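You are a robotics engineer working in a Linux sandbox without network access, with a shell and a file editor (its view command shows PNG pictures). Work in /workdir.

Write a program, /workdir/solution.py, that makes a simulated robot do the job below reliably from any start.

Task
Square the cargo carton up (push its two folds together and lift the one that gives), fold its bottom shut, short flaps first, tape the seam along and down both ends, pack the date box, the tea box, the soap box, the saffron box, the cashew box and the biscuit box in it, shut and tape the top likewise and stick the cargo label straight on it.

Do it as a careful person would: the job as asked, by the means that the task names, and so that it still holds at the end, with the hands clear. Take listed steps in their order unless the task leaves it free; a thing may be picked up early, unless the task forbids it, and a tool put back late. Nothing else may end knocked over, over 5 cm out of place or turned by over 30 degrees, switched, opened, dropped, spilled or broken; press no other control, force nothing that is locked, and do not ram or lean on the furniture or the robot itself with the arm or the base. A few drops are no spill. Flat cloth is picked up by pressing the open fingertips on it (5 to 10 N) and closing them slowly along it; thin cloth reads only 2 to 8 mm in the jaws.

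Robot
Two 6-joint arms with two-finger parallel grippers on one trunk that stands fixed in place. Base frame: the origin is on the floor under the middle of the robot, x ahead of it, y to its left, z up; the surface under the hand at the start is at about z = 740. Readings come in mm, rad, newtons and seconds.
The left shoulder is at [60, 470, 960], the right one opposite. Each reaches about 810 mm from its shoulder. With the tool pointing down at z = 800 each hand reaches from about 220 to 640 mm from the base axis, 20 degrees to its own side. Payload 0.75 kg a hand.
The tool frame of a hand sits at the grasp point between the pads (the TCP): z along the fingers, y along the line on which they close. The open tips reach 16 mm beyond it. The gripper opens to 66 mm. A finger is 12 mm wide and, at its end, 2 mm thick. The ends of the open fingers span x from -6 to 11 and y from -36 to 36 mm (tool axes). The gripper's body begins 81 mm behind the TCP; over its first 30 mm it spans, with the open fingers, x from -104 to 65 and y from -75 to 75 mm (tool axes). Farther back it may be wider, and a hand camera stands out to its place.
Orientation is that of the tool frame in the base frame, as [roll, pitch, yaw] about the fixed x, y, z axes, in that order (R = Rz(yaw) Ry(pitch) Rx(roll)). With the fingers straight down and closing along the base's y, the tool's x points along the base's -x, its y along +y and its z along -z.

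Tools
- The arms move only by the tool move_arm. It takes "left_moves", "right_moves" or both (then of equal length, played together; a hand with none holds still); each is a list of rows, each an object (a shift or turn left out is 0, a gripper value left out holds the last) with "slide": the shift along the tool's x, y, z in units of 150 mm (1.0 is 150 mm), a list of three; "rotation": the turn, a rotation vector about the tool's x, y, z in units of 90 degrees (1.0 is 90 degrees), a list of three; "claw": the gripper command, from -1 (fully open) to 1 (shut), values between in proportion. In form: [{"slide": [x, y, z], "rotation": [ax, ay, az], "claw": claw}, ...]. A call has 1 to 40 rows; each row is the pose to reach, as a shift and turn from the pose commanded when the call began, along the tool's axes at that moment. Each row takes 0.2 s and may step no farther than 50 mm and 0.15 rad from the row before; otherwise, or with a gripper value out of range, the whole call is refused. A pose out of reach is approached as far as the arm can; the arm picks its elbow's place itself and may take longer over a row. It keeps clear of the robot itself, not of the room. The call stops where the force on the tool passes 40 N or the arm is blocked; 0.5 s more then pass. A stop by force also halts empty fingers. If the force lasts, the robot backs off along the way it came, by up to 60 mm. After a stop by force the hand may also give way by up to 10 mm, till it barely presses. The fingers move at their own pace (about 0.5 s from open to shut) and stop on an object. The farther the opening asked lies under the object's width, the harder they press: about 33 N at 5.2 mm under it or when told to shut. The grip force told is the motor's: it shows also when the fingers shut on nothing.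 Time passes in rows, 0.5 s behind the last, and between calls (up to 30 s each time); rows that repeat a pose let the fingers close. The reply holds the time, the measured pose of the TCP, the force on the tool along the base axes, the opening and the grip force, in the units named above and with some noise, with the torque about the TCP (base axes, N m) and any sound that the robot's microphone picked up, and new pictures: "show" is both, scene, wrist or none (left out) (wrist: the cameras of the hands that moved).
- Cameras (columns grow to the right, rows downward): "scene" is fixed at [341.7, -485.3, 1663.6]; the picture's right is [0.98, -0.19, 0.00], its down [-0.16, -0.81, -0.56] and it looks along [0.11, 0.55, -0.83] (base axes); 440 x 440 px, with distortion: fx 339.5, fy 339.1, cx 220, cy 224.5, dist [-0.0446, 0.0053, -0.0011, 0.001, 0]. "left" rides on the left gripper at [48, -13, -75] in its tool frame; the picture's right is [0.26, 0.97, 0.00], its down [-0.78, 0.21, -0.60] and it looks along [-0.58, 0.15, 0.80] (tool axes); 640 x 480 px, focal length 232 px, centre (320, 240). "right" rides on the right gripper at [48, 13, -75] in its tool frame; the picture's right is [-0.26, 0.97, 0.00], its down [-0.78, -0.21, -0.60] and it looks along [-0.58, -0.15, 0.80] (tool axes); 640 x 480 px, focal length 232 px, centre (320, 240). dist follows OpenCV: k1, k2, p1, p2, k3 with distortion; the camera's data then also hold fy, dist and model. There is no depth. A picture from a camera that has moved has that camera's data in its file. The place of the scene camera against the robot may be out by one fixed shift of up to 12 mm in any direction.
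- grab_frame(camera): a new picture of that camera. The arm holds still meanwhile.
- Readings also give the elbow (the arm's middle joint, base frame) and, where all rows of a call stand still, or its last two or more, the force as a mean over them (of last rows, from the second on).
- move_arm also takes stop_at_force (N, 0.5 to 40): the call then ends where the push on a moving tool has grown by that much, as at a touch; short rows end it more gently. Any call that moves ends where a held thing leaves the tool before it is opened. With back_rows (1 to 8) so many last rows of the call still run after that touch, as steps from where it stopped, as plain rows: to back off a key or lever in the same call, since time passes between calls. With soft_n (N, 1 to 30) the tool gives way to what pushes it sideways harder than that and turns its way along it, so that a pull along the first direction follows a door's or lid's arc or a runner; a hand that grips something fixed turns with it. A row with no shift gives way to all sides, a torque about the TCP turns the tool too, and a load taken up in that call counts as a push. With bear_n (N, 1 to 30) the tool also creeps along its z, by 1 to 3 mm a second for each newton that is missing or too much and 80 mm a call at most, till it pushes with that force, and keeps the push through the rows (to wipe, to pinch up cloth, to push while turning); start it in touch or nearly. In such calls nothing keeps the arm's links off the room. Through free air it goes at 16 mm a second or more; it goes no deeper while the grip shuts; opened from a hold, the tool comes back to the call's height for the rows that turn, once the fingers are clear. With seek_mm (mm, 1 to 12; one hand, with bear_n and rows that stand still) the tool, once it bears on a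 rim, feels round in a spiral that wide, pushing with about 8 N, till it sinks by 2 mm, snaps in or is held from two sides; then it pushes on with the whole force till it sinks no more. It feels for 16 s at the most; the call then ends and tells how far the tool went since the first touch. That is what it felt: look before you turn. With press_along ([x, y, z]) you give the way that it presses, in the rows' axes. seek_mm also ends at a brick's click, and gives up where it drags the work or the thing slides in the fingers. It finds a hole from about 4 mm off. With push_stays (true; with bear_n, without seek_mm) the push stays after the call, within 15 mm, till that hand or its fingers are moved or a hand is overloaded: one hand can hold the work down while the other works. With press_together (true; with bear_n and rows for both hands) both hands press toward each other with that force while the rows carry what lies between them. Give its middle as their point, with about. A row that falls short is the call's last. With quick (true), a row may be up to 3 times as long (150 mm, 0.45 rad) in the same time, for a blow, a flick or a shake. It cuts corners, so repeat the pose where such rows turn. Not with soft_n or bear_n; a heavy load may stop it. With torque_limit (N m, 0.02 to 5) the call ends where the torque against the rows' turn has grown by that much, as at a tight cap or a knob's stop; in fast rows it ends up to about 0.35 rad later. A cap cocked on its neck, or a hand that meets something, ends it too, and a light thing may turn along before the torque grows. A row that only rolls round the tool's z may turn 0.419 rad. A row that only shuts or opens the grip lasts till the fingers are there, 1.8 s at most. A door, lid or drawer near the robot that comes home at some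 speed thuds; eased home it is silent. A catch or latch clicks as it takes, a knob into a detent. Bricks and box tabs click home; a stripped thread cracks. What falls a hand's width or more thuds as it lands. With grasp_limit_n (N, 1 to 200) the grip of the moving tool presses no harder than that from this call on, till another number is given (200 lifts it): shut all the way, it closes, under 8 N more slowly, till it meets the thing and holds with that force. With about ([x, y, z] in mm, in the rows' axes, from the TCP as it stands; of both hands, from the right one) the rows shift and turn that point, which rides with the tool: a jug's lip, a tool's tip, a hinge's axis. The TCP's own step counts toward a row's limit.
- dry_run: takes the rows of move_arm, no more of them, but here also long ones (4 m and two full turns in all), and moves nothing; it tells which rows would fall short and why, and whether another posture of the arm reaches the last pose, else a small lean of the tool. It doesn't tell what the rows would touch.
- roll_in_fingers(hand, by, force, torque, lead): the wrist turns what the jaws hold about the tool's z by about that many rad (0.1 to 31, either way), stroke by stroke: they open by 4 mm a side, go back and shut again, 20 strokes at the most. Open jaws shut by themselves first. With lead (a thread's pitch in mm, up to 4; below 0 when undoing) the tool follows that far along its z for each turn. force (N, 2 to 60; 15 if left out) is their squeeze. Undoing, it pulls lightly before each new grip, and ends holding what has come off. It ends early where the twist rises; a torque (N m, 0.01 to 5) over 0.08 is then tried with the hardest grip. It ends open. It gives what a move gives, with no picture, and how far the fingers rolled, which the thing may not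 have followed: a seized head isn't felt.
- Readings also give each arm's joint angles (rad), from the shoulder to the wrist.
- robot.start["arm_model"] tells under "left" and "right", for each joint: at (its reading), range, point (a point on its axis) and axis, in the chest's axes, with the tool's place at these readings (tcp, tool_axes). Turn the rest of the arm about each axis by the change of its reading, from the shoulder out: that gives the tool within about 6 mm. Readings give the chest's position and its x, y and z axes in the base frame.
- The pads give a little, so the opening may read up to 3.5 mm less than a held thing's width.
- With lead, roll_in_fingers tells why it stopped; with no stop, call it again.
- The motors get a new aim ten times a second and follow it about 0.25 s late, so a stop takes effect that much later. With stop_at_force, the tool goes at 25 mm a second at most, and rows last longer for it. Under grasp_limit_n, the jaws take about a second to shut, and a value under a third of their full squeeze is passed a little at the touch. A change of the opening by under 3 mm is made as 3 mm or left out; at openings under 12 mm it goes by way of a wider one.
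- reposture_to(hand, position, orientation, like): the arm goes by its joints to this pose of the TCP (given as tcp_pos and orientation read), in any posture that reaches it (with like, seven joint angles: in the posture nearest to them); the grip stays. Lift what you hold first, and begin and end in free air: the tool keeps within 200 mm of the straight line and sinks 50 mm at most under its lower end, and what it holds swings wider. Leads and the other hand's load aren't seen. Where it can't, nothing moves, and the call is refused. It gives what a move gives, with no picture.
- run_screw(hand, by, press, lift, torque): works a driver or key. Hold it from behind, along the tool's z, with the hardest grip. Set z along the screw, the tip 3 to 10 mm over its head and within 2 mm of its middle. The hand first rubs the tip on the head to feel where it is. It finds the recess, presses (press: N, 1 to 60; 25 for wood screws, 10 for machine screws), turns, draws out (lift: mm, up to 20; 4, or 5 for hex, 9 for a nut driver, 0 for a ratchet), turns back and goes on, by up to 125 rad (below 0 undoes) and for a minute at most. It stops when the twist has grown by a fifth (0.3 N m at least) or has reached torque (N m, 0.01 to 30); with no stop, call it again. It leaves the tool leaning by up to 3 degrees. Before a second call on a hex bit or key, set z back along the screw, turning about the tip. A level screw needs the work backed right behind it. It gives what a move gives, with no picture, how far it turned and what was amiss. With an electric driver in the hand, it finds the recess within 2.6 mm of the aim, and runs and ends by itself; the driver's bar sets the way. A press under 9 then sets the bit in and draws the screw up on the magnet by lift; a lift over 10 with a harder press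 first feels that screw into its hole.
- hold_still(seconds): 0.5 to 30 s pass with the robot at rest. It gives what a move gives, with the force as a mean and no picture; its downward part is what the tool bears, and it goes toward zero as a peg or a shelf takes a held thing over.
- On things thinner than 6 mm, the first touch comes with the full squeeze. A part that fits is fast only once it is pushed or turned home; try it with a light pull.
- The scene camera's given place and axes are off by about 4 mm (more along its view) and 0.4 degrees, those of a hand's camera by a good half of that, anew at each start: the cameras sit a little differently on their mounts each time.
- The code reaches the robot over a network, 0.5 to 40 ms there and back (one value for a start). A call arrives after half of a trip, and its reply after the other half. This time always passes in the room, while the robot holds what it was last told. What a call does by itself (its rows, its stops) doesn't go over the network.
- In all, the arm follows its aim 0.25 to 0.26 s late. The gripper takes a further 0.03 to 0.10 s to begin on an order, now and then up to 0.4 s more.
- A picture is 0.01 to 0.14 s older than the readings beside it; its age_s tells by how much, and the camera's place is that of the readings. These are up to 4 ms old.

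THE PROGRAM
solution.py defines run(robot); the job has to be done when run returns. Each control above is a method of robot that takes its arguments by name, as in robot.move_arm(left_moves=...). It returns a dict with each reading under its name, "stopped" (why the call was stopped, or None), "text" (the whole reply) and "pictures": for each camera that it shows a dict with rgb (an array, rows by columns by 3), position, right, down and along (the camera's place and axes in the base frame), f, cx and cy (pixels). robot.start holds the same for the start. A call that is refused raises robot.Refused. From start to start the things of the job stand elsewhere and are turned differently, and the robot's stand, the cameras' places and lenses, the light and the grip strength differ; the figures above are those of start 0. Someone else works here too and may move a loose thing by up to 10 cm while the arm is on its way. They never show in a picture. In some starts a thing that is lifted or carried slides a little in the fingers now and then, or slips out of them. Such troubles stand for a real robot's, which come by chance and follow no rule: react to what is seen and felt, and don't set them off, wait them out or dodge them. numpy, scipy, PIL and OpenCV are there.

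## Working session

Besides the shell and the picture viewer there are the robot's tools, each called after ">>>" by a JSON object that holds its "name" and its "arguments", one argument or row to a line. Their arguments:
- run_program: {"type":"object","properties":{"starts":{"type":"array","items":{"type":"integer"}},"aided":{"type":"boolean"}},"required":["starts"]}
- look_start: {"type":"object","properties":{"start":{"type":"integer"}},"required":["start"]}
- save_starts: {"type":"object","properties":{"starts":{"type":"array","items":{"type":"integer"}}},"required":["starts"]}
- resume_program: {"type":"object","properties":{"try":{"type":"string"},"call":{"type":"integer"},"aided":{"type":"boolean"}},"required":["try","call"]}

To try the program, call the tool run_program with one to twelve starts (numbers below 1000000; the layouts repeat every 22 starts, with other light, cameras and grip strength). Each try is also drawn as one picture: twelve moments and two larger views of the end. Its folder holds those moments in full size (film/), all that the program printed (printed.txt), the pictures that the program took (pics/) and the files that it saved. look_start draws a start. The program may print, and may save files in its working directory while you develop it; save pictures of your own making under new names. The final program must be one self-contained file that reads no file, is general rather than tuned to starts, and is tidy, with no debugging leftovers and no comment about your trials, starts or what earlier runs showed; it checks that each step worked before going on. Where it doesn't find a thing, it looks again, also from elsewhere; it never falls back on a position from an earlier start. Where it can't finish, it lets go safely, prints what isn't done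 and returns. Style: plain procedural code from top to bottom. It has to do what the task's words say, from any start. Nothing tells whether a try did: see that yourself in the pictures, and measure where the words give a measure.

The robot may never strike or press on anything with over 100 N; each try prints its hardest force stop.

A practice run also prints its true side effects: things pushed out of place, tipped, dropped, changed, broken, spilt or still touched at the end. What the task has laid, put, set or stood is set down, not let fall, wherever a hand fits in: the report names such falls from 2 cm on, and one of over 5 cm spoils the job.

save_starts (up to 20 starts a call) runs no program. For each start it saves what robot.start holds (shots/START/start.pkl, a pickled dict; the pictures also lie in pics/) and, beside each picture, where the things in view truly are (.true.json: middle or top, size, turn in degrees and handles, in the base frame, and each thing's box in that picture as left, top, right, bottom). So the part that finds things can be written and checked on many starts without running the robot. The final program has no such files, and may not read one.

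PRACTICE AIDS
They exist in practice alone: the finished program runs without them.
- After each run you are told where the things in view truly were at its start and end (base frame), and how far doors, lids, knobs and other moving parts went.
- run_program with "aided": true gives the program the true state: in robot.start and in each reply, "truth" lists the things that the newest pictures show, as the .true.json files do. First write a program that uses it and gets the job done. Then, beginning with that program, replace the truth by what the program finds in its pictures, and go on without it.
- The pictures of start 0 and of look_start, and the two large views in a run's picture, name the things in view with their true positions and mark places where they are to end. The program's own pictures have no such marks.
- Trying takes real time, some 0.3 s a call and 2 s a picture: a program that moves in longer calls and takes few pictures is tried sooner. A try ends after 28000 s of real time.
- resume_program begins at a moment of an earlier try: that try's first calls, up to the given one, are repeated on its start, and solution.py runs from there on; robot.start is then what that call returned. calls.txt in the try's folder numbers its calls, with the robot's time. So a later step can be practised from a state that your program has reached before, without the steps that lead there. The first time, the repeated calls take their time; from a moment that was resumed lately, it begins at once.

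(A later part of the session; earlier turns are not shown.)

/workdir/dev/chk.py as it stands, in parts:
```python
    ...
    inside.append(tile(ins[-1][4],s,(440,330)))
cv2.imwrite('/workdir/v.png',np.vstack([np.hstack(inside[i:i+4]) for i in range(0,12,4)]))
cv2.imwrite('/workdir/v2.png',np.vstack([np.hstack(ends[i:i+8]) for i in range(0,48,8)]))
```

```bash
cd /workdir; ls runs/117_start207 runs/117_start207/film; ls runs/117_start207/pics | grep png | tr '\n' ' '; echo; sed -n 130,360p runs/117_start207/calls.txt | cut -c1-150 | head -240
```

```text
runs/117_start207:
calls.txt
film
film.png
pics
printed.txt
solution.py

runs/117_start207/film:
00_0s.png
01_148s.png
02_432s.png
03_553s.png
04_800s.png
05_923s.png
06_1010s.png
07_1116s.png
08_1248s.png
09_1343s.png
10_1363s.png
11_1448s.png
000_left.png 000_right.png 000_scene.png 004_scene.png 007_left.png 009_left.png 012_left.png 014_left.png 017_left.png 019_left.png 022_left.png 024_left.png 029_right.png 031_right.png 034_right.png 036_right.png 039_right.png 041_right.png 044_right.png 046_right.png 049_scene.png 052_left.png 054_left.png 056_left.png 058_right.png 061_right.png 063_right.png 064_scene.png 069_left.png 073_scene.png 074_left.png 075_right.png 081_scene.png 082_left.png 083_right.png 086_scene.png 087_left.png 088_right.png 108_scene.png 109_left.png 110_right.png 113_scene.png 114_left.png 115_right.png 134_scene.png 135_left.png 136_right.png 140_scene.png 141_left.png 142_right.png 152_scene.png 153_left.png 154_right.png 157_scene.png 158_left.png 159_right.png 167_scene.png 168_left.png 169_right.png 175_scene.png 176_left.png 177_right.png 185_scene.png 186_left.png 187_right.png 193_scene.png 194_left.png 195_right.png 197_scene.png 198_right.png 201_right.png 209_right.png 212_right.png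 213_scene.png 214_left.png 215_right.png 219_scene.png 220_left.png 221_right.png 225_right.png 231_right.png 246_scene.png 247_right.png 249_left.png 251_right.png 252_scene.png 253_left.png 254_right.png 256_scene.png 258_left.png 260_right.png 261_scene.png 262_left.png 263_right.png 265_scene.png 267_scene.png 268_right.png 270_right.png 277_scene.png 278_right.png 280_scene.png 281_right.png 283_right.png 289_scene.png 290_right.png 292_right.png 294_scene.png 295_right.png 297_right.png 305_right.png 311_scene.png 312_right.png 314_left.png 316_right.png 317_scene.png 318_left.png 319_right.png 321_scene.png 323_left.png 325_right.png 326_scene.png 327_left.png 328_right.png 330_scene.png 333_scene.png 334_left.png 335_right.png 345_scene.png 346_left.png 347_right.png 351_left.png 353_scene.png 354_left.png 361_scene.png 362_left.png 363_right.png 370_left.png 372_scene.png 373_left.png 380_scene.png 381_left.png 382_right.png 389_left.png 391_scene.png 392_left.png 399_scene.png 400_left.png 401_right.png 408_left.png 410_scene.png 411_left.png 416_scene.png 417_left.png 419_scene.png 420_left.png 427_scene.png 428_left.png 429_right.png 436_left.png 438_scene.png 439_left.png 446_scene.png 447_left.png 448_right.png 455_left.png 457_scene.png 458_left.png 465_scene.png 466_left.png 467_right.png 474_left.png 479_scene.png 480_left.png 481_right.png 487_scene.png 488_left.png 489_right.png 492_scene.png 493_left.png 494_right.png 503_scene.png 504_left.png 505_right.png 511_scene.png 512_left.png 513_right.png 519_scene.png 520_left.png 521_right.png 526_scene.png 527_left.png 528_right.png 530_scene.png 531_right.png 537_right.png 540_right.png 541_scene.png 542_left.png 543_right.png 547_scene.png 548_left.png 549_right.png 553_right.png 558_right.png 576_scene.png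 577_right.png 579_left.png 581_right.png 582_scene.png 583_left.png 584_right.png 586_scene.png 588_scene.png 589_right.png 596_left.png 597_scene.png 598_left.png 599_right.png 616_left.png 617_scene.png 618_left.png 619_right.png 
130 288.8 s move_arm
131 288.8 s grab_frame
132 288.9 s grab_frame
133 288.9 s grab_frame
134 290.0 s move_arm
135 291.1 s move_arm
136 292.1 s move_arm
137 298.9 s move_arm
138 301.9 s move_arm
139 308.6 s move_arm
140 308.7 s grab_frame
141 308.7 s grab_frame
142 308.8 s grab_frame
143 310.1 s move_arm
144 314.4 s move_arm
145 318.1 s move_arm
146 321.4 s move_arm
147 324.0 s move_arm
148 324.0 s grab_frame
149 324.1 s grab_frame
150 324.1 s grab_frame
151 327.1 s move_arm
152 327.9 s move_arm
153 334.8 s move_arm
154 337.7 s move_arm
155 346.7 s move_arm
156 348.6 s move_arm
157 348.6 s grab_frame
158 348.7 s grab_frame
159 348.8 s grab_frame
160 350.1 s move_arm
161 354.3 s move_arm
162 369.9 s hold_still
163 374.4 s move_arm
164 374.5 s grab_frame
165 374.5 s grab_frame
166 374.6 s grab_frame
167 379.9 s move_arm
168 380.0 s grab_frame
169 380.0 s grab_frame
170 408.8 s move_arm
171 408.8 s grab_frame
172 428.4 s move_arm
173 429.8 s move_arm
174 431.7 s move_arm
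175 433.0 s move_arm
176 434.4 s move_arm
177 437.1 s move_arm
178 437.1 s grab_frame
179 444.5 s move_arm
180 451.1 s move_arm
181 451.1 s grab_frame
182 451.3 s grab_frame
183 451.4 s grab_frame
184 451.4 s grab_frame
185 453.0 s move_arm
186 456.9 s move_arm
187 459.9 s move_arm
188 459.9 s grab_frame
189 460.0 s grab_frame
190 460.0 s grab_frame
191 462.5 s move_arm
192 465.6 s move_arm
193 469.4 s move_arm
194 469.4 s grab_frame
195 471.5 s move_arm
196 475.6 s move_arm
197 480.8 s move_arm
198 488.4 s move_arm
199 488.4 s grab_frame
200 497.2 s move_arm
201 502.2 s move_arm
202 503.8 s move_arm
203 507.2 s move_arm
204 509.1 s move_arm
205 512.1 s move_arm
206 517.0 s move_arm
207 519.6 s move_arm
208 524.5 s move_arm
209 527.5 s move_arm
210 534.0 s move_arm
211 535.3 s move_arm
212 537.8 s hold_still
213 537.9 s grab_frame
214 537.9 s grab_frame
215 541.8 s move_arm
216 541.9 s grab_frame
217 544.7 s move_arm
218 544.7 s grab_frame
219 544.8 s grab_frame
220 544.8 s grab_frame
221 544.9 s grab_frame
222 548.6 s move_arm
223 548.6 s grab_frame
224 551.9 s move_arm
225 551.9 s grab_frame
226 553.3 s move_arm
227 553.3 s grab_frame
228 553.4 s grab_frame
229 553.4 s grab_frame
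230 553.5 s grab_frame
231 557.2 s move_arm
232 557.2 s grab_frame
233 569.5 s move_arm
234 569.6 s grab_frame
235 569.6 s grab_frame
236 595.6 s move_arm
237 595.6 s grab_frame
238 618.8 s move_arm
239 620.1 s move_arm
240 622.2 s move_arm
241 626.0 s move_arm
242 627.1 s move_arm
243 627.1 s grab_frame
244 627.2 s grab_frame
245 655.4 s move_arm
246 655.4 s grab_frame
247 655.4 s grab_frame
248 679.9 s move_arm
249 679.9 s grab_frame
250 682.2 s move_arm
251 683.5 s move_arm
252 684.9 s move_arm
253 687.6 s move_arm
254 688.8 s move_arm
255 688.8 s grab_frame
256 688.8 s grab_frame
257 711.1 s move_arm
258 711.1 s grab_frame
259 715.6 s move_arm
260 715.6 s grab_frame
261 715.7 s grab_frame
262 740.2 s move_arm
263 740.2 s grab_frame
264 744.7 s move_arm
265 746.0 s move_arm
266 748.0 s move_arm
267 749.3 s move_arm
268 750.6 s move_arm
269 753.4 s move_arm
270 753.4 s grab_frame
271 755.1 s move_arm
272 757.0 s move_arm
273 759.4 s move_arm
274 761.8 s move_arm
275 764.5 s move_arm
276 764.5 s grab_frame
277 764.6 s grab_frame
278 788.2 s move_arm
279 788.2 s grab_frame
280 791.0 s move_arm
281 791.0 s grab_frame
282 791.1 s grab_frame
283 791.1 s grab_frame
284 791.2 s grab_frame
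285 794.8 s move_arm
286 794.9 s grab_frame
287 798.1 s move_arm
288 798.1 s grab_frame
289 800.3 s move_arm
290 800.3 s grab_frame
291 800.4 s grab_frame
292 800.5 s grab_frame
293 800.5 s grab_frame
294 804.0 s move_arm
295 804.0 s grab_frame
296 808.7 s move_arm
297 810.7 s move_arm
298 810.7 s grab_frame
299 810.8 s grab_frame
300 810.8 s grab_frame
301 812.6 s move_arm
302 813.9 s move_arm
303 816.5 s move_arm
304 818.2 s move_arm
305 826.9 s move_arm
306 830.2 s move_arm
307 833.0 s move_arm
308 834.8 s move_arm
309 839.0 s move_arm
310 839.0 s grab_frame
311 839.0 s grab_frame
312 839.1 s grab_frame
313 844.8 s move_arm
314 854.6 s move_arm
315 855.3 s move_arm
316 855.3 s grab_frame
317 859.3 s move_arm
318 859.4 s grab_frame
319 859.4 s grab_frame
320 860.9 s move_arm
321 862.6 s move_arm
322 864.8 s move_arm
323 866.1 s move_arm
324 867.9 s move_arm
325 870.8 s move_arm
326 870.8 s grab_frame
327 870.9 s grab_frame
328 870.9 s grab_frame
329 873.9 s move_arm
330 878.0 s move_arm
331 879.8 s move_arm
332 881.1 s move_arm
333 884.3 s move_arm
334 885.0 s move_arm
335 885.1 s grab_frame
336 889.7 s move_arm
337 889.7 s grab_frame
338 889.8 s grab_frame
339 892.7 s move_arm
340 894.4 s move_arm
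341 896.3 s move_arm
342 897.6 s move_arm
343 899.4 s move_arm
344 903.4 s move_arm
345 903.4 s grab_frame
346 903.4 s grab_frame
347 903.5 s grab_frame
348 906.7 s move_arm
349 910.8 s move_arm
350 912.6 s move_arm
351 913.9 s move_arm
352 917.0 s move_arm
353 917.9 s move_arm
354 917.9 s grab_frame
355 922.9 s move_arm
356 922.9 s grab_frame
357 923.0 s grab_frame
358 924.5 s move_arm
359 926.1 s move_arm
360 928.0 s move_arm
```

```bash
cd /workdir; cat > dev/tiles.py <<'EOF'
import sys,cv2,numpy as np
d=sys.argv[1]; cols=int(sys.argv[2]); W=int(sys.argv[3]); T=[]
for n in sys.argv[4:]:
    im=cv2.imread(f'/workdir/runs/{d}/pics/{n}.png')
    if im.shape[1]==440: im=np.pad(im[30:360],((0,0),(0,0),(0,0)))
    im=cv2.resize(im,(W,W*3//4),interpolation=cv2.INTER_AREA if im.shape[1]>W else cv2.INTER_CUBIC); cv2.putText(im,n,(4,16),0,0.5,(0,255,255),2); T.append(im)
while len(T)%cols: T.append(np.zeros_like(T[0]))
cv2.imwrite('/workdir/v.png',np.vstack([np.hstack(T[i:i+cols]) for i in range(0,len(T),cols)]))
EOF
python dev/tiles.py 117_start207 3 600 249_left 258_left 251_right 314_left 323_left 316_right 260_right 325_right 321_scene
```

```text
(no output)
```

View /workdir/v.png

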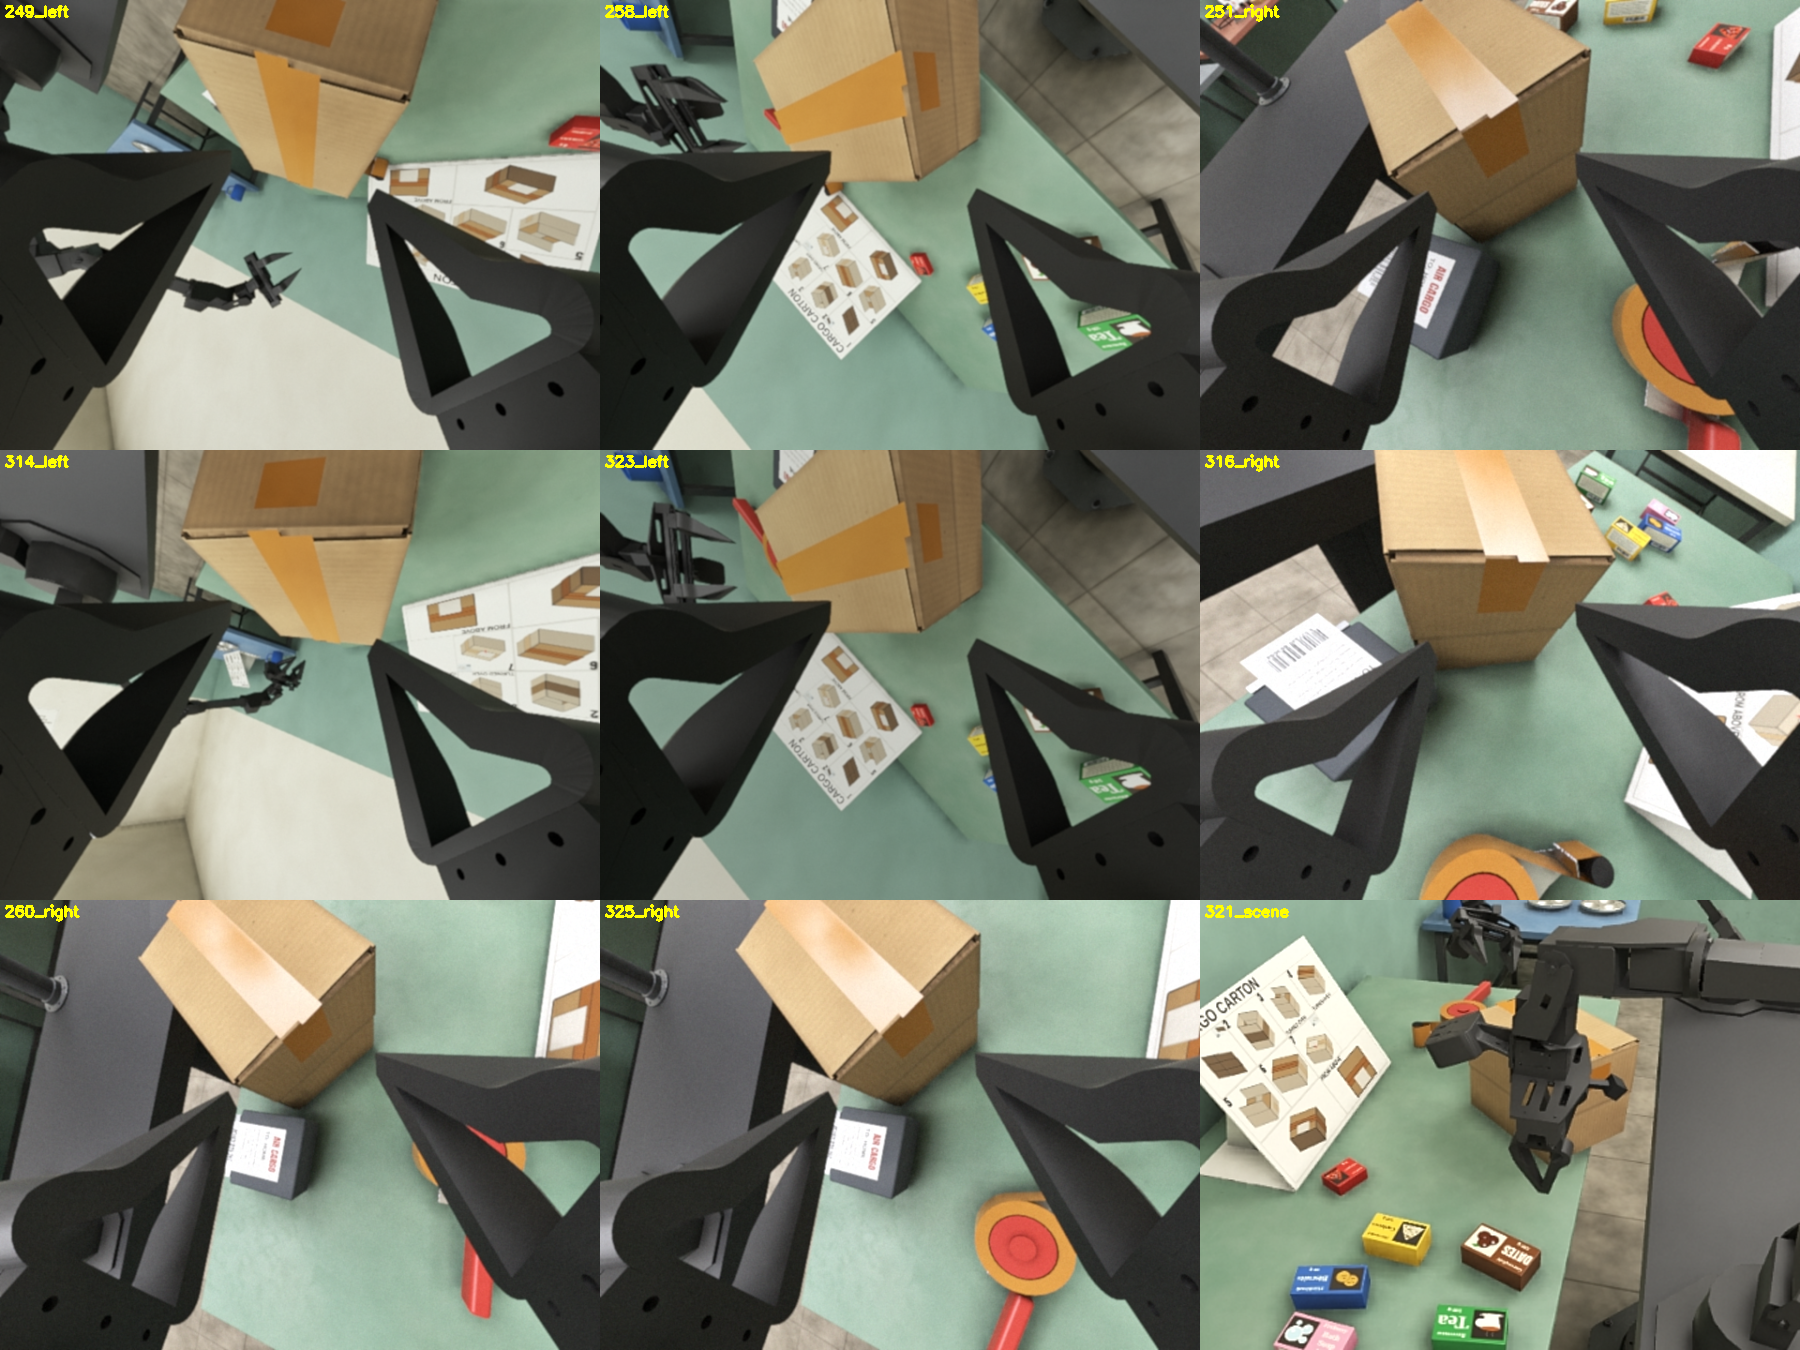

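```bash
cd /workdir; ls runs | sed 's/_start.*//' | sort | uniq -c | tail -22 | tr '\n' ' '; echo; ls dev; cat dev/b.sh; cat dev/harness.py; cat dev/lib.py; cat dev/off.py | head -80
```

```text
     12 096       8 097       1 098      12 099      12 100       1 101       1 102       1 103      12 104       8 105      12 106      12 107      12 108      12 109       1 110      12 111       1 112       1 113       1 114       1 115       1 116      12 117 
b.sh
cache
cal.pkl
cal_free.pkl
camerr.py
chk.py
dr.py
drstubs.py
dry.py
e1.py
e10.py
e11.py
e12.py
e13.py
e14.py
e15.py
e16.py
e17.py
e18.py
e19.py
e2.py
e20.py
e21.py
e22.py
e23.py
e24.py
e25.py
e26.py
e27.py
e28.py
e29.py
e3.py
e30.py
e31.py
e32.py
e33.py
e34.py
e35.py
e36.py
e37.py
e38.py
e39.py
e4.py
e40.py
e41.py
e42.py
e43.py
e44.py
e45.py
e46.py
e47.py
e48.py
e49.py
e5.py
e50.py
e6.py
e7.py
e8.py
e9.py
ends.py
fr.py
fr2.py
fx.py
fx2.py
fx3.py
fx4.py
g.py
gun.py
guneval.py
gunmask.py
gunset.py
gunshow.py
harness.py
kin.py
layouts.pkl
layouts.py
lib.py
lib0.py
margin.py
mid.py
mk.sh
mont.py
mot.py
mot_old.py
o.sh
o2.sh
off.py
probes.py
s.sh
steps.py
sub.py
surveyeval.py
t.py
t10.py
t11.py
t12.py
t13.py
t14.py
t15.py
t16.py
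t17.py
t18.py
t19.py
t2.py
t20.py
t21.py
t22.py
t23.py
t3.py
t30.py
t4.py
t5.py
t6.py
t7.py
t8.py
t9.py
tiles.py
tpl.pkl
truecam.py
up.py
v.py
vis.py
world.py
x1.py
x2.py
#!/bin/bash
# usage: b.sh 'SHOW={..};RESUME=(..);STOP=..' [extra files] : builds the dev solution
cd /workdir; o="$1"; shift
{ cat src/p?.py; cat dev/harness.py; echo "SHOW={};RESUME=None;STOP=None;EXP={}"; [ -f dev/probes.py ] && cat dev/probes.py; echo "$o"; for f in "$@"; do cat $f; done; } > solution.py
python3 -m py_compile solution.py


# ================================================================ DEV HARNESS
import pickle, sys, time, glob, traceback, copy
np.set_printoptions(precision=1, suppress=True, linewidth=220)
H = {'n': 0, 'stage': '', 'truth': {}, 'fresh': {}, 'gauge': np.zeros(3), 'clock': 0}
STD = ('mean force', 'stops so far', 'stopped in row', 'tcp_pos', 'orientation', 'wrist_force', 'moment', 'finger_gap', 'finger_force', 'joint angles', 'elbow', 'joints allow', 'chest', 'clock')
STATE = ('ARM', 'CAL', 'CAST', 'ROOM', 'PLACE', 'LIE', 'CARTON', 'GUN')
SKIP = ('feel_to', 'play', 'glide', 'glide_both', 'grip', 'call', 'where', '<listcomp>', '<lambda>', 'run', '<module>', 'wait', 'shoot', 'say', 'wrapped', 'record', 'roll')
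def where():
    st = [f for f in traceback.extract_stack()[:-1] if f.filename == traceback.extract_stack()[-1].filename and f.name not in SKIP]
    return '/'.join(f.name for f in st[-3:]) + (':%d' % st[-1].lineno if st else '')
def say(*a):
    with open('out.txt', 'a') as f: print('%d' % H['n'], *a, file=f)
def dump(e):
    with open('log.pkl', 'ab') as f: pickle.dump(e, f)
def record(name, r, k):
    for t in r.get('truth', []): H['truth'][t['name']] = t; H['fresh'][t['name']] = H['n']
    e = {x: v for x, v in r.items() if x != 'pictures'}
    e['cams'] = {c: dict(p, rgb=cv2.imencode('.png', p['rgb'], [cv2.IMWRITE_PNG_COMPRESSION, 1])[1]) for c, p in r.get('pictures', {}).items()}
    e.update(n=H['n'], call=name, tag=where(), stage=H['stage'], cal=dict(CAL), aim={h: ARM[h].get('aim') for h in ARM}, held={h: ARM[h].get('held') for h in ARM}, carton=copy.deepcopy(CARTON), gun=copy.deepcopy(GUN), place=copy.deepcopy(PLACE), moved=[h for h in HANDS if h + '_moves' in k])
    if 'clock' not in e:
        e.update({x: v for x, v in LINK['reply'].items() if x.startswith(('left_', 'right_', 'clock'))})
    H['clock'] = e['clock']; dump(e)
    extra = [l for l in r.get('text', '').split('\n') if l and not any(s in l for s in STD)] if name != 'grab_frame' and name != 'start' else []
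    if extra and not all('rip' in x for x in extra) or r.get('stopped'): say('!!', e['tag'], r.get('stopped'), ' | '.join(extra)[:230])
class Proxy:
    def __init__(s, robot): s.robot = robot; s.start = robot.start; s.Refused = robot.Refused
    def __getattr__(s, name):
        def call(**k):
            if name == 'move_arm' and 'show' not in k:
                w = where()
                for key, cams in SHOW.items():
                    if key in w or key == H['stage']: k['show'] = cams
            try: r = getattr(s.robot, name)(**k)
            except s.Refused as e:
                say('REFUSED', where(), e); raise
            H['n'] += 1; record(name, r, k); return r
        return call
_need = need
def need(condition, trouble):
    if not condition: say('NEED', where(), trouble)
    _need(condition, trouble)
def snapshot(name):
    dump({'snap': name, 'n': H['n'], 'state': copy.deepcopy({k: globals()[k] for k in STATE}), 'H': copy.deepcopy(H), 'reply': {k: v for k, v in LINK['reply'].items() if k != 'pictures'}})
def entries(path):
    with open(path, 'rb') as f:
        while True:
            try: yield pickle.load(f)
            except EOFError: return
def staged(name, step):
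    def wrapped():
        H['stage'] = name; say('==', name, '%.0f s' % H['clock']); snapshot(name); t = time.process_time()
        if name == STOP: raise KeyboardInterrupt
        try: step()
        except RuntimeError: raise
        except Exception: say(traceback.format_exc()[-700:]); raise
    return wrapped
_run = run
def run(robot):
    STEPS[:] = list(zip('survey square stand shut1 tape1 flip pack slide shut2 tape2 label home'.split(), [s for _, s in STEPS]))
    robot = Proxy(robot); LINK['reply'] = robot.start
    if RESUME:
        e = [e for e in entries(glob.glob('/workdir/runs/%s*/log.pkl' % RESUME[0])[0]) if e.get('snap') == RESUME[1]][-1]
        for k in STATE: globals()[k].update(e['state'].get(k, {}))
        real = robot.start; H.update(e["H"]); H["real"] = real; robot.start = e["reply"]; del STEPS[:[n for n, _ in STEPS].index(RESUME[1])]
    else:
        record('start', robot.start, {})
        for k in EXP:
            if norm(np.array(pickle.load(open('/workdir/shots/%d/start.pkl' % k, 'rb'))['right_tcp_pos']) - robot.start['right_tcp_pos']) < 1.5: EXP[k]()
    STEPS[:] = [(n, staged(n, s)) for n, s in STEPS]
    try: _run(robot)
    except KeyboardInterrupt: pass
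    say('== end %.0f s, cpu %.0f' % (H['clock'], time.process_time())); snapshot('end')
import pickle,glob,json,time,sys,os
for _f in sorted(glob.glob('/workdir/src/p*.py')): exec(compile(open(_f).read(),_f,'exec'))
from PIL import Image, ImageDraw
np.set_printoptions(precision=1,suppress=True,linewidth=200)
def entries(path):
    with open(path,'rb') as f:
        while True:
            try: yield pickle.load(f)
            except EOFError: return
def rundir(r,s=None):
    if r=='-': r=sorted(glob.glob('/workdir/runs/*'))[-1].split('/')[-1][:3]
    return glob.glob('/workdir/runs/%s_start%s'%(r,'*' if s is None else s))[0]
def starts(r): return sorted(int(d.split('start')[1]) for d in glob.glob('/workdir/runs/%s_start*'%rundir(r).split('/')[-1][:3]))
def load(r,s=None): return [e for e in entries(rundir(r,s)+'/log.pkl') if 'snap' not in e]
def snap(r,s,name):
    e=[e for e in entries(rundir(r,s)+'/log.pkl') if e.get('snap')==name][-1]
    for k,v in e['state'].items(): globals()[k].clear(); globals()[k].update(v)
    LINK['reply']=e['reply']; return e
def views_of(L,cams=None):
    V=[]
    for e in L:
        LINK['reply']=e
        for n,p in e['cams'].items():
            if cams and n not in cams: continue
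            rgb=cv2.imdecode(p['rgb'],1); V.append(view_of(n,dict(p,rgb=rgb))); V[-1].update(n=e['n'],rgb=rgb)
    return V
def truths(L):
    T={}
    for e in L: T.update({t['name']:t for t in e.get('truth',[])})
    return T
def draw(v,blocks=(),masks=None):
    im=v['rgb'].copy()
    if masks:
        a,b=masks(v); im=(im*0.5+np.stack([a*127,b*0,b*127],-1)).astype(np.uint8)
    if len(blocks):
        for u in outline_pixels(v,camera(v),blocks,4)[1]:
            if abs(u).max()<3000: cv2.circle(im,(int(u[0]*16),int(u[1]*16)),12,(255,255,0),-1,cv2.LINE_AA,4)
    cv2.putText(im,'%d %s'%(v['n'],v['name']),(5,22),0,0.7,(255,255,255),2); return im
def sheet(ims,cols=3,w=480,out='/workdir/v.png'):
    h=w*3//4; W=Image.new('RGB',(w*cols,h*((len(ims)+cols-1)//cols)))
    for k,i in enumerate(ims):
        i=Image.fromarray(i); i.thumbnail((w,h)) if max(i.size[0]/w,i.size[1]/h)>1 else None; W.paste(i,(k%cols*w,k//cols*h))
    W.save(out)
import glob,pickle,json,sys,warnings
exec(open('/workdir/dev/kin.py').read());exec(open('/workdir/dev/vis.py').read())
np.set_printoptions(precision=1,suppress=True,linewidth=200)
def load(run):
    return pickle.load(open(glob.glob('/workdir/runs/%s*/log.pkl'%run)[0],'rb'))
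def views(L,tag=None,ns=None):
    out=[]
    for e in L:
        if (tag is None or e['tag']==tag) and (ns is None or e['n'] in ns):
            for n,p in e['cams'].items(): v=view_of(p,n,e);v['n']=e['n'];v['e']=e;out.append(v)
    return out
def tr(L,name):
    for e in L:
        for t in e.get('truth',[]):
            if t['name']==name: return t
```

```bash
cd /workdir; sed -n 1,33p solution.py; sed -n 145,510p solution.py
```

```text
"""Sets up, packs, tapes and labels the cargo carton.

Lengths are in mm, angles in degrees, forces in N, all in the base frame unless said otherwise.
A pose is (point, axes, push): where the tool is to be and the force that it is to exert there.
A block is (middle, axes, half sizes); every thing is modelled as a list of blocks.
The carton's frame has x along the seam and z towards the flaps that are being worked on.
Its sides are numbered 0 (end at +x), 1 (long, at +y), 2 (end at -x) and 3 (long, at -y).
"""
import math

import cv2
import numpy as np
from scipy.optimize import least_squares
from scipy.spatial.transform import Rotation

HANDS = ('left', 'right')
TABLE = 740.0
UP = np.array([0.0, 0.0, 1.0])
NO_PUSH = np.zeros(3)

LINK = {}      # the robot and its last reply
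ARM = {}       # for each hand: what it was told, where it is meant to be, what it carries
CAL = {'left': np.zeros(12), 'right': np.zeros(12), 'scene': np.zeros(6)}  # joint and camera offsets
CAST = {'left': (0, 0), 'right': (0, 0), 'scene': (0, 0)}                  # colour cast of each camera
ROOM = {}      # the blocks that the arms keep clear of, by name
PLACE = {}     # x, y and heading of the loose things
LIE = {}       # for a thing that does not lie flat, the number of the way that it lies
CARTON = {}    # middle, axes, skew and flap angles of the carton
GUN = {}       # roller and axes of the tape gun in the right tool's frame


# ---------------------------------------------------------------- geometry

MIRROR = {'left': -1.0, 'right': 1.0}
SHOULDER = {'left': np.array([60.0, 470, 960]), 'right': np.array([60.0, -470, 960])}
UPPER_ARM, FOREARM, HAND = np.array([59.55, 0, 300]), 300.0, 199.7
EASY_REACH = 593.0   # from shoulder to wrist
TIP = (2, 0, 16)
LIMITS = np.array([[-174, 174], [-103, 69], [12, 177], [-174, 174], [-104, 125], [-174, 174]])
JOINT_COST = np.array([1.5, 1.5, 1.2, 0.5, 0.7, 0.3])


def chain(hand, q):
    """Elbow, wrist, tool point and tool axes."""
    s = MIRROR[hand]
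    elbow = SHOULDER[hand] + rz(s * q[0]) @ ry(q[1]) @ UPPER_ARM
    fore = rz(s * q[0]) @ ry(q[1] + q[2])
    wrist = elbow + fore[:, 2] * FOREARM
    axes = fore @ rz(s * q[3]) @ ry(q[4]) @ rz(s * q[5])
    return elbow, wrist, wrist + axes[:, 2] * HAND, axes


def forward(hand, q):
    return chain(hand, q)[2:] + (NO_PUSH,)


def eased(hand, pose):
    """The pose, leaned a little about the hand's working point if the arm would have to stretch for it."""
    pivot, wrist = pose[0] + pose[1] @ ARM[hand]['pivot'], pose[0] - pose[1][:, 2] * HAND
    excess = norm(wrist - SHOULDER[hand]) - EASY_REACH
    if excess <= 0:
        return pose
    axis = np.cross(unit(wrist - SHOULDER[hand]), wrist - pivot)
    change = turn(unit(axis) * min(math.degrees(0.88 * excess / norm(axis)), 10))
    return pivot + change @ (pose[0] - pivot), change @ pose[1], pose[2]


def postures(hand, pose):
    """All joint angles that reach a pose."""
    s, upper, pose = MIRROR[hand], norm(UPPER_ARM), eased(hand, pose)
    w = pose[0] - pose[1][:, 2] * HAND - SHOULDER[hand]
    c = (w @ w - upper ** 2 - FOREARM ** 2) / (2 * upper * FOREARM)
    if abs(c) > 1:
        return []
    bend, crank = math.degrees(math.acos(c)), atan2(UPPER_ARM[0], UPPER_ARM[2])
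    q0 = s * atan2(w[1], w[0])
    q1 = atan2(math.hypot(w[0], w[1]), w[2]) - atan2(FOREARM * sin(bend), upper + FOREARM * c) - crank
    q2 = bend + crank
    M = (rz(s * q0) @ ry(q1 + q2)).T @ pose[1]
    both = [np.array([q0, q1, q2, s * atan2(f * M[1, 2], f * M[0, 2]), f * atan2(math.hypot(M[0, 2], M[1, 2]), M[2, 2]),
                      s * atan2(f * M[2, 1], -f * M[2, 0])]) for f in (1, -1)]
    return [q for q in both if np.all(q >= LIMITS[:, 0]) and np.all(q <= LIMITS[:, 1])]


def follow(hand, q, poses):
    """The joint angles along the poses, going on from q; None if the arm cannot follow."""
    run = []
    for pose in poses:
        options = [pose[3]] if len(pose) > 3 else postures(hand, pose)
        options = [o for o in options if np.abs(o - q).max() < 80]
        if not options:
            return None
        q = min(options, key=lambda o: np.abs(o - q).sum())
        run.append(q)
    return np.array(run)


def strain(run):
    """How far a run of joint angles gets into the straight wrist, the straight elbow or the joints' ends."""
    near_end = np.maximum(LIMITS[:, 0] + 10 - run, run - LIMITS[:, 1] + 10).max()
    return max(0, near_end) + max(0, 16 - np.abs(run[:, 4]).min()) + max(0, 28 - run[:, 2].min())


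def best_run(hand, poses):
    """Cost and joint angles of the easiest way to follow the poses."""
    best = (np.inf, None)
    for q in postures(hand, poses[0]):
        run = follow(hand, q, poses)
        if run is not None:
            now = ARM[hand]['q']
            cost = np.abs(q - now) @ JOINT_COST / 60 + (q[4] * now[4] < 0) + 2 * strain(run)
            best = min(best, (cost, run), key=lambda x: x[0])
    return best


def jacobian(hand, q):
    s = MIRROR[hand]
    elbow, wrist, point, axes = chain(hand, q)
    waist = rz(s * q[0])
    fore = waist @ ry(q[1] + q[2])
    ways = [s * UP, waist[:, 1], waist[:, 1], s * fore[:, 2], (fore @ rz(s * q[3]))[:, 1], s * axes[:, 2]]
    pivots = [SHOULDER[hand], SHOULDER[hand], elbow, wrist, wrist, wrist]
    return np.column_stack([np.r_[np.cross(a, point - o) / 1000, a] for a, o in zip(ways, pivots)])


def corrected(hand, q, point, axes, offsets):
    """Where something on the hand truly is, given where the motors put it and the joints' offsets."""
    read, true = forward(hand, q), forward(hand, q + offsets[:6])
    change = true[1] @ read[1].T
    return true[0] + change @ (point - read[0]), change @ axes


# ---------------------------------------------------------------- moving the soft arms

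STIFFNESS = np.radians([90, 250, 220, 70, 70, 30])          # N m per degree
SAG = np.array([0, 0.117, 0.127, 0.57, 0.32, 0.3])          # degrees per N m of the arm's own weight
RUB = np.array([0.28, 0.12, 0.13, 0.11, 0.145, 0.28])       # degrees lost to friction
RUB_LOADED = np.array([0.03, 0.062, 0.068, 0.14, 0.05, 0])  # more of that per N m


def joints(hand):
    return np.degrees(np.delete(np.array(LINK['reply'][hand + '_joint angles'], float), 2))


def read_pose(hand):
    reply = LINK['reply']
    return at(reply[hand + '_tcp_pos'], Rotation.from_euler('xyz', reply[hand + '_orientation']).as_matrix())


def pose_of(hand):
    return at(*corrected(hand, joints(hand), *read_pose(hand)[:2], CAL[hand]))


def aim_of(hand):
    return ARM[hand]['aim']


def missed(hand):
    return norm(pose_of(hand)[0] - aim_of(hand)[0])


def gap_of(hand):
    return LINK['reply'][hand + '_finger_gap']


def own_weight(hand, q, J):
    elbow, wrist, point, axes = chain(hand, q)
    torque = np.zeros(6)
    for where, mass, n in ((elbow, 0.92, 2), (wrist, 0.84, 3), (wrist + axes @ [-7, 0, 100], 0.9, 6)):
        weight = -9.81 * mass * UP
        torque[:n] += (J.T @ np.r_[weight, np.cross((where - point) / 1000, weight)])[:n]
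    return torque


def resync(hand):
    """Go on from where the hand is, and tell the commanded pose from the load on its motors."""
    q, reply = joints(hand), LINK['reply']
    J = jacobian(hand, q)
    give = SAG * own_weight(hand, q, J) + J.T @ np.r_[reply[hand + '_wrist_force'], reply[hand + '_moment']] / STIFFNESS
    ARM[hand].update(sent=at(*corrected(hand, q, *read_pose(hand)[:2], -give)), aim=pose_of(hand), q=q + CAL[hand][:6], asked=q - give,
                     way=np.zeros(6), lost=True, anchored=False)


def motor_pose(hand, q, pose):
    """The command that gets the tool to a pose in spite of offsets, sag, load and friction."""
    arm, J = ARM[hand], jacobian(hand, q)
    lift = arm['weight'] * UP
    effort = J.T @ np.r_[pose[2] + lift, np.cross(pose[1] @ arm['lever'] / 1000, lift)]
    weight = own_weight(hand, q, J)
    asked = q - CAL[hand][:6] + effort / STIFFNESS - SAG * weight
    arm.update(way=np.clip(arm['way'] + (asked - arm['asked']) / 0.17, -1, 1), asked=asked, q=q, aim=pose[:3])
    return forward(hand, asked + arm['way'] * (RUB + RUB_LOADED * np.abs(weight - 0.7 * effort)))


def anchor(hand):
    """After a move through free air, put the miss down to the commanded pose."""
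    arm = ARM[hand]
    if arm['anchored']:
        return
    gain = 1.0 if arm['lost'] else 0.65
    read, meant = read_pose(hand), forward(hand, arm['q'] - CAL[hand][:6])
    arm.update(sent=at(arm['sent'][0] + gain * (read[0] - meant[0]), turn(gain * turn_of(read[1] @ meant[1].T)) @ arm['sent'][1]),
               asked=arm['asked'] + gain * (joints(hand) + CAL[hand][:6] - arm['q']), lost=False, anchored=True)


def row_for(hand, pose, gap):
    point, axes = ARM[hand]['sent'][:2]
    row = {'slide': list(axes.T @ (pose[0] - point) / 150), 'rotation': list(turn_of(axes.T @ pose[1]) / 90)}
    if gap is not None:
        row['claw'] = float(np.clip(1 - gap / 33, -1, 1))
    return row


def play(paths, gaps=None, free=False, **options):
    """Send the hands along equally long lists of poses. Returns False if the robot cut the move short."""
    count = len(next(iter(paths.values())))
    gaps = {hand: gap if isinstance(gap, list) else [gap] * count for hand, gap in {**dict.fromkeys(paths), **(gaps or {})}.items()}
    runs = {hand: follow(hand, ARM[hand]['q'], path) for hand, path in paths.items()}
    need(all(run is not None for run in runs.values()), 'a pose is out of reach')
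    rows, last = [], {hand: ARM[hand]['sent'] for hand in paths}
    for i in range(count):
        goal = {hand: motor_pose(hand, runs[hand][i], paths[hand][i]) for hand in paths}
        n = max(steps_between(last[hand], goal[hand], 49, 8.4) for hand in paths)
        rows += [(i, {hand: between(last[hand], goal[hand], (k + 1) / n) for hand in paths}) for k in range(n)]
        last = goal
    for first in range(0, len(rows), 40):
        part = rows[first:first + 40]
        moves = {hand + '_moves': [row_for(hand, row[hand], gaps[hand][i]) for i, row in part] for hand in paths}
        reply = LINK['reply'] = LINK['robot'].move_arm(**moves, **options)
        for hand in paths:
            ARM[hand].update(sent=part[-1][1][hand], anchored=False)
        if reply['stopped'] or 'out of reach' in reply['text']:
            for hand in HANDS:
                if hand in paths:
                    resync(hand)
                elif reply['stopped']:
                    ARM[hand]['sent'] = read_pose(hand)
            if 'left the tool' not in (reply['stopped'] or '') or any(len(ARM[hand]['held']) for hand in paths):
                return False
            i = part[int(reply['stopped'].split('row ')[1].split()[0]) - 1][0]
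            return play({hand: paths[hand][i:] for hand in paths}, {hand: gaps[hand][i:] for hand in paths}, free, **options)
    if free:
        for hand in paths:
            anchor(hand)
    return True


def glide_both(stations, gaps=None, step=12, free=False, **options):
    """Move in straight lines; the hands pass each station, a dict of poses, together."""
    now = {hand: aim_of(hand) for hand in stations[0]}
    paths = {hand: [] for hand in now}
    for station in stations:
        n = max(steps_between(now[hand], station[hand], step, 5.7) for hand in now)
        for hand in now:
            paths[hand] += [between(now[hand], station[hand], (k + 1) / n) for k in range(n)]
        now = station
    return play(paths, gaps, free, **options)


def glide(hand, *poses, gap=None, step=12, free=False, **options):
    return glide_both([{hand: pose} for pose in poses], {hand: gap}, step, free, **options)


def feel_to(hand, pose, force, free=False):
    """Glide to a pose, but stop at a touch of this force. Tells whether the hand has about got there."""
    return glide(hand, pose, step=8, free=free, stop_at_force=force) or norm(pose_of(hand)[0] - pose[0]) < 8


def grip(hand, gap, **options):
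    return play({hand: [aim_of(hand)] * 4}, {hand: gap}, **options)


def wait(seconds):
    LINK['reply'] = LINK['robot'].hold_still(seconds=seconds)


def settle(*hands):
    """Trim out what is left of the miss of hands that are in free air."""
    for _ in range(2):
        off = [hand for hand in hands if norm(pose_of(hand)[0] - aim_of(hand)[0]) > 2
               or norm(turn_of(pose_of(hand)[1].T @ aim_of(hand)[1])) > 0.6]
        if not off:
            return
        for hand in off:
            anchor(hand)
        play({hand: [aim_of(hand)] for hand in off}, free=True)


def carry(hand, balls=(), weight=0.0, lever=(0, 0, 0), pivot=TIP):
    """Note what a hand holds: balls (x, y, z, radius) round it, its weight and its working point, in the tool's frame."""
    ARM[hand].update(held=np.array(balls, float).reshape(-1, 4), weight=weight, lever=np.array(lever, float), pivot=pivot)


# ---------------------------------------------------------------- routes clear of the room

GRIPPER = [(0, y, -95, 23) for y in (-58, -29, 0, 29, 58)] + [(-68, 0, -102, 26), (-95, 0, -108, 28), (0, 0, -130, 34),
                                                              (0, 0, -165, 34), (0, 0, -200, 36)]
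FINGER = [(2, 1, 11, 6), (2, 3, -4, 9), (1, 5, -22, 13), (8, 9, -44, 14), (-7, 9, -44, 14), (13, 12, -66, 16), (-13, 12, -66, 16)]
BEAM = [block((-15, 0, 808), np.eye(3), (200, 700, 25))] + [block(SHOULDER[hand] - 70 * UP, np.eye(3), (60, 60, 70)) for hand in HANDS]


def balls_of(hand, q, gap):
    """Middles and radii of balls that cover the forearm, the hand and what it holds."""
    elbow, wrist, point, axes = chain(hand, q)
    fingers = [(x, s * (gap / 2 + y), z, r) for s in (-1, 1) for x, y, z, r in FINGER]
    tool = np.vstack([GRIPPER, (52, 13 * MIRROR[hand], -84, 21), fingers, ARM[hand]['held']])
    forearm = elbow + np.outer(np.linspace(0, 0.88, 8), wrist - elbow)
    return np.vstack([point + tool[:, :3] @ axes.T, forearm]), np.r_[tool[:, 3], np.full(8, 38.0)]


def room_for(hand, q, gap, without=()):
    """The least distance from the arm to the room, its own stand and (unless left out) the other arm."""
    middles, radii = balls_of(hand, q, gap)
    blocks = BEAM + [b for name, thing in ROOM.items() if name not in without for b in thing]
    least = (distances(middles, blocks) - radii).min()
    other = HANDS[hand == 'left']
    if other not in without:
        others, sizes = balls_of(other, ARM[other]['q'], gap_of(other))
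        least = min(least, (np.linalg.norm(middles[:, None] - others, axis=2) - radii[:, None] - sizes).min() - 10)
    return least


def joint_line(hand, q0, q1):
    """Poses along a straight line in the joints; the wrist is turned before or after it passes straight."""
    stops = [q0, q1]
    b0, b1 = q0[4] - CAL[hand][4], q1[4] - CAL[hand][4]
    if b0 * b1 < 0:
        a, b = (q0 + (q1 - q0) * np.clip((b0 - np.sign(b0) * e) / (b0 - b1), 0, 1) for e in (10, -10))
        before, after = max(abs(b0) - 10, 1e-6), max(abs(b1) - 10, 1e-6)
        a[[3, 5]] = b[[3, 5]] = (q0 + (q1 - q0) * before / (before + after))[[3, 5]]
        straight, e = (a + b) / 2, np.sign(b0) * 3.5 * np.eye(6)[4]
        straight[4] = CAL[hand][4]
        stops = [q0, a, straight + e, straight - e, b, q1]
    path = []
    for a, b in zip(stops, stops[1:]):
        poses = [forward(hand, q) for q in np.linspace(a, b, 7)]
        length = max(max(norm(v[0] - u[0]) / 32, norm(turn_of(u[1].T @ v[1])) / 6.3) for u, v in zip(poses, poses[1:]))
        n = max(1, math.ceil(max(6 * length, np.abs(b - a).max() / 11)))
        path += [forward(hand, q) + (q,) for q in np.linspace(a, b, n + 1)[1:]]
    return path


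def route(hand, goal, gap):
    """A short path to the joint angles that keeps 30 mm from everything, or as much as its ends allow."""
    start, dice = ARM[hand]['q'], np.random.default_rng(0)
    ends = [(q, room_for(hand, q, gap) - 3) for q in (start, goal)]
    best = (np.inf, None, 0)
    for attempt in range(400):
        spread = min(0.15 + attempt / 150, 1.0)
        shares = ((0.5,), (0.15, 0.85), (0.1,), (0.9,))[attempt % 4] if attempt else ()
        vias = [start + (goal - start) * f + spread * dice.normal([0, -23, 0, 0, 0, 0], [23, 17, 23, 34, 29, 29]) for f in shares]
        if vias and strain(np.array(vias)) > 0:
            continue
        stops = [start] + vias + [goal]
        path = [pose for a, b in zip(stops, stops[1:]) for pose in joint_line(hand, a, b)]
        short = 0
        for pose in path:
            wanted = min([30] + [room + 0.9 * np.abs(pose[3] - q) @ JOINT_COST for q, room in ends])
            short = max(short, wanted - room_for(hand, pose[3], gap))
            if 10 * short + len(path) >= best[0]:
                break
        else:
            best = (10 * short + len(path), path, short)
        if best[2] == 0 and (attempt == 0 or attempt > 30):
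            break
    need(best[2] < 28, 'the %s arm has no free way' % hand)
    return best[1]


def travel(hand, *poses, gap=None):
    """Go through free air to the first pose, in a posture from which the others can be followed."""
    run = best_run(hand, poses)[1]
    need(run is not None, 'a pose is out of the %s arm\'s reach' % hand)
    for _ in range(3):
        if play({hand: route(hand, run[0], max(gap or 0, gap_of(hand)))}, {hand: gap}, free=True):
            return True
        if 'left the tool' in (LINK['reply']['stopped'] or ''):
            return False
    need(norm(pose_of(hand)[0] - poses[0][0]) < 25, 'the %s arm is held up' % hand)
    return True


def draw_back(hand):
    """Lift a hand off whatever it touches, as far as the arm can follow."""
    resync(hand)
    path = [moved(aim_of(hand), share * (70 * UP - 20 * aim_of(hand)[1][:, 2])) for share in np.linspace(0, 1, 7)[1:]]
    while path and follow(hand, ARM[hand]['q'], path) is None:
        path.pop()
    if path:
        play({hand: path})


def park(hand):
    travel(hand, at((300, -430 * MIRROR[hand], 1030), tilted(0, 0)))


# ---------------------------------------------------------------- pictures

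# hue, its tolerance, least and most saturation, from the logarithms of red / green and green / blue
```

```bash
cd /workdir; for r in 107 108 104; do python dev/chk.py $r >/dev/null 2>&1; cp v2.png /tmp/ends_$r.png; done; python - <<'EOF'
import cv2,numpy as np
rows=[]
for r in (107,108,104):
    im=cv2.imread(f'/tmp/ends_{r}.png'); T=[im[i*230:(i+1)*230,j*230:(j+1)*230] for i in range(6) for j in range(8)]
    N=[cv2.resize(t[25:205,25:205],(156,156)) for t in T[0::2]]
    rows+= [np.hstack(N[:12]),np.hstack(N[12:])]
cv2.imwrite('/workdir/v.png',np.vstack(rows))
EOF
```

```text
(no output)
```

View /workdir/v.png

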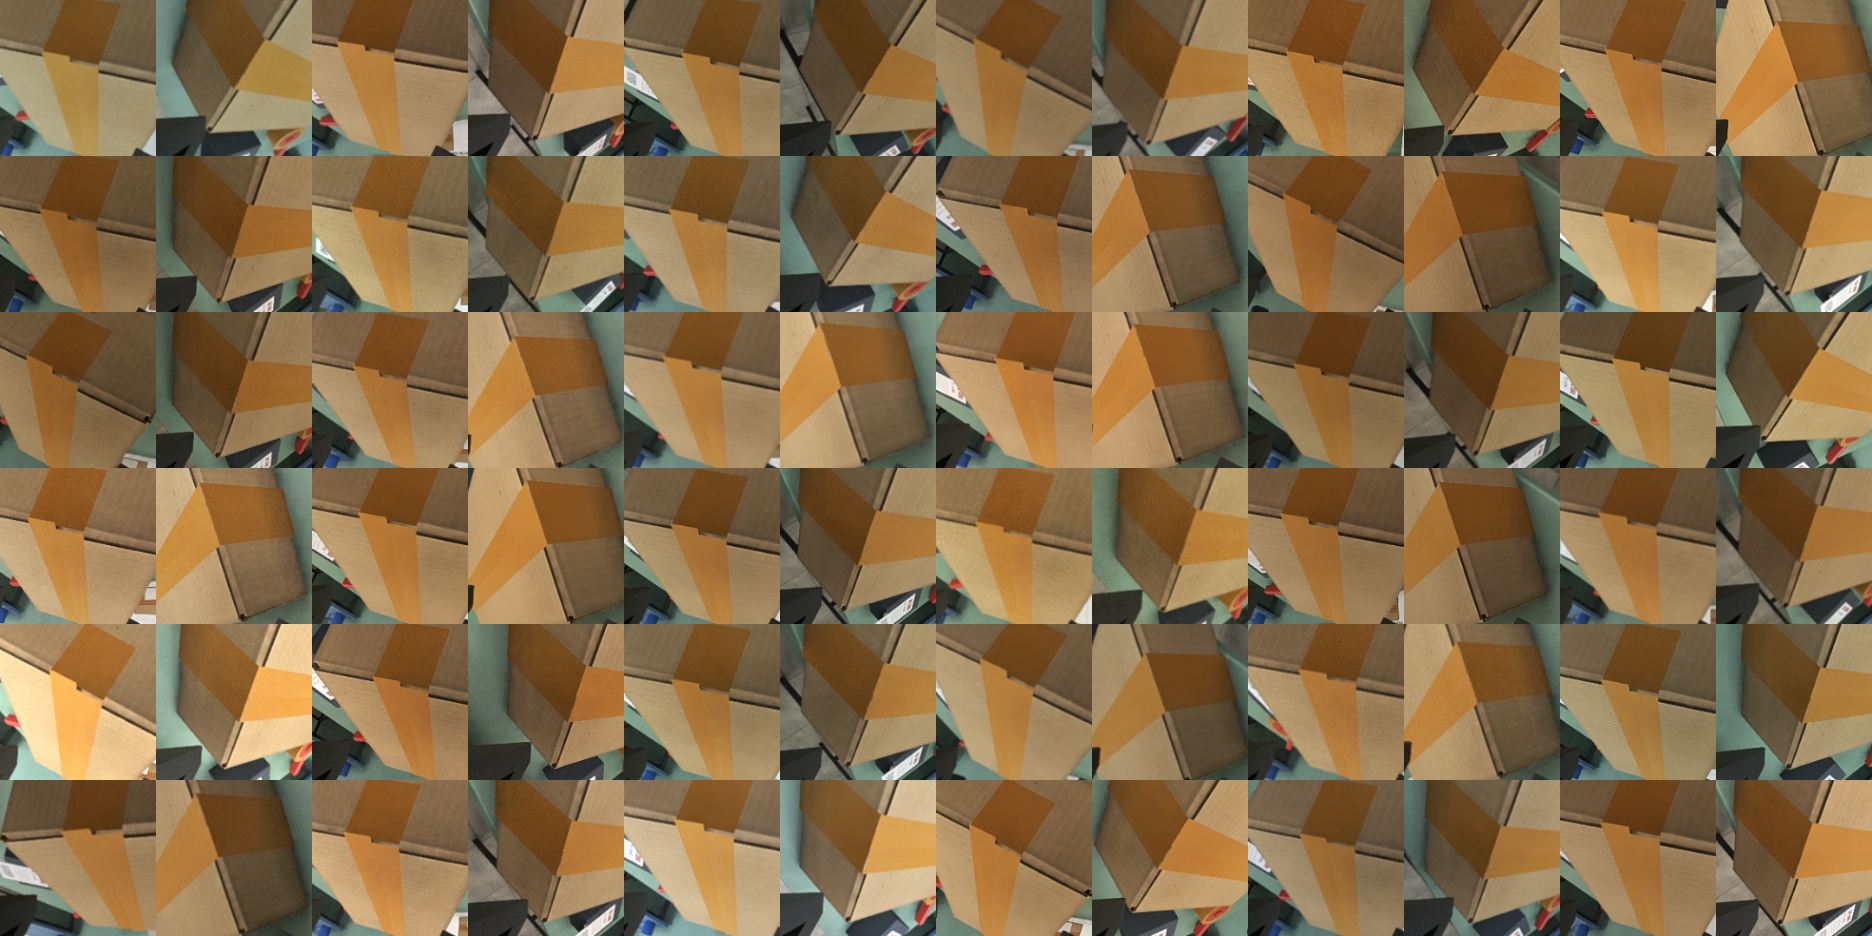

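```bash
cd /workdir; python dev/tiles.py 117_start207 4 460 209_right 212_right 221_right 225_right 231_right 246_scene 247_right 267_scene 277_scene 289_scene 305_right 311_scene
```

```text
(no output)
```

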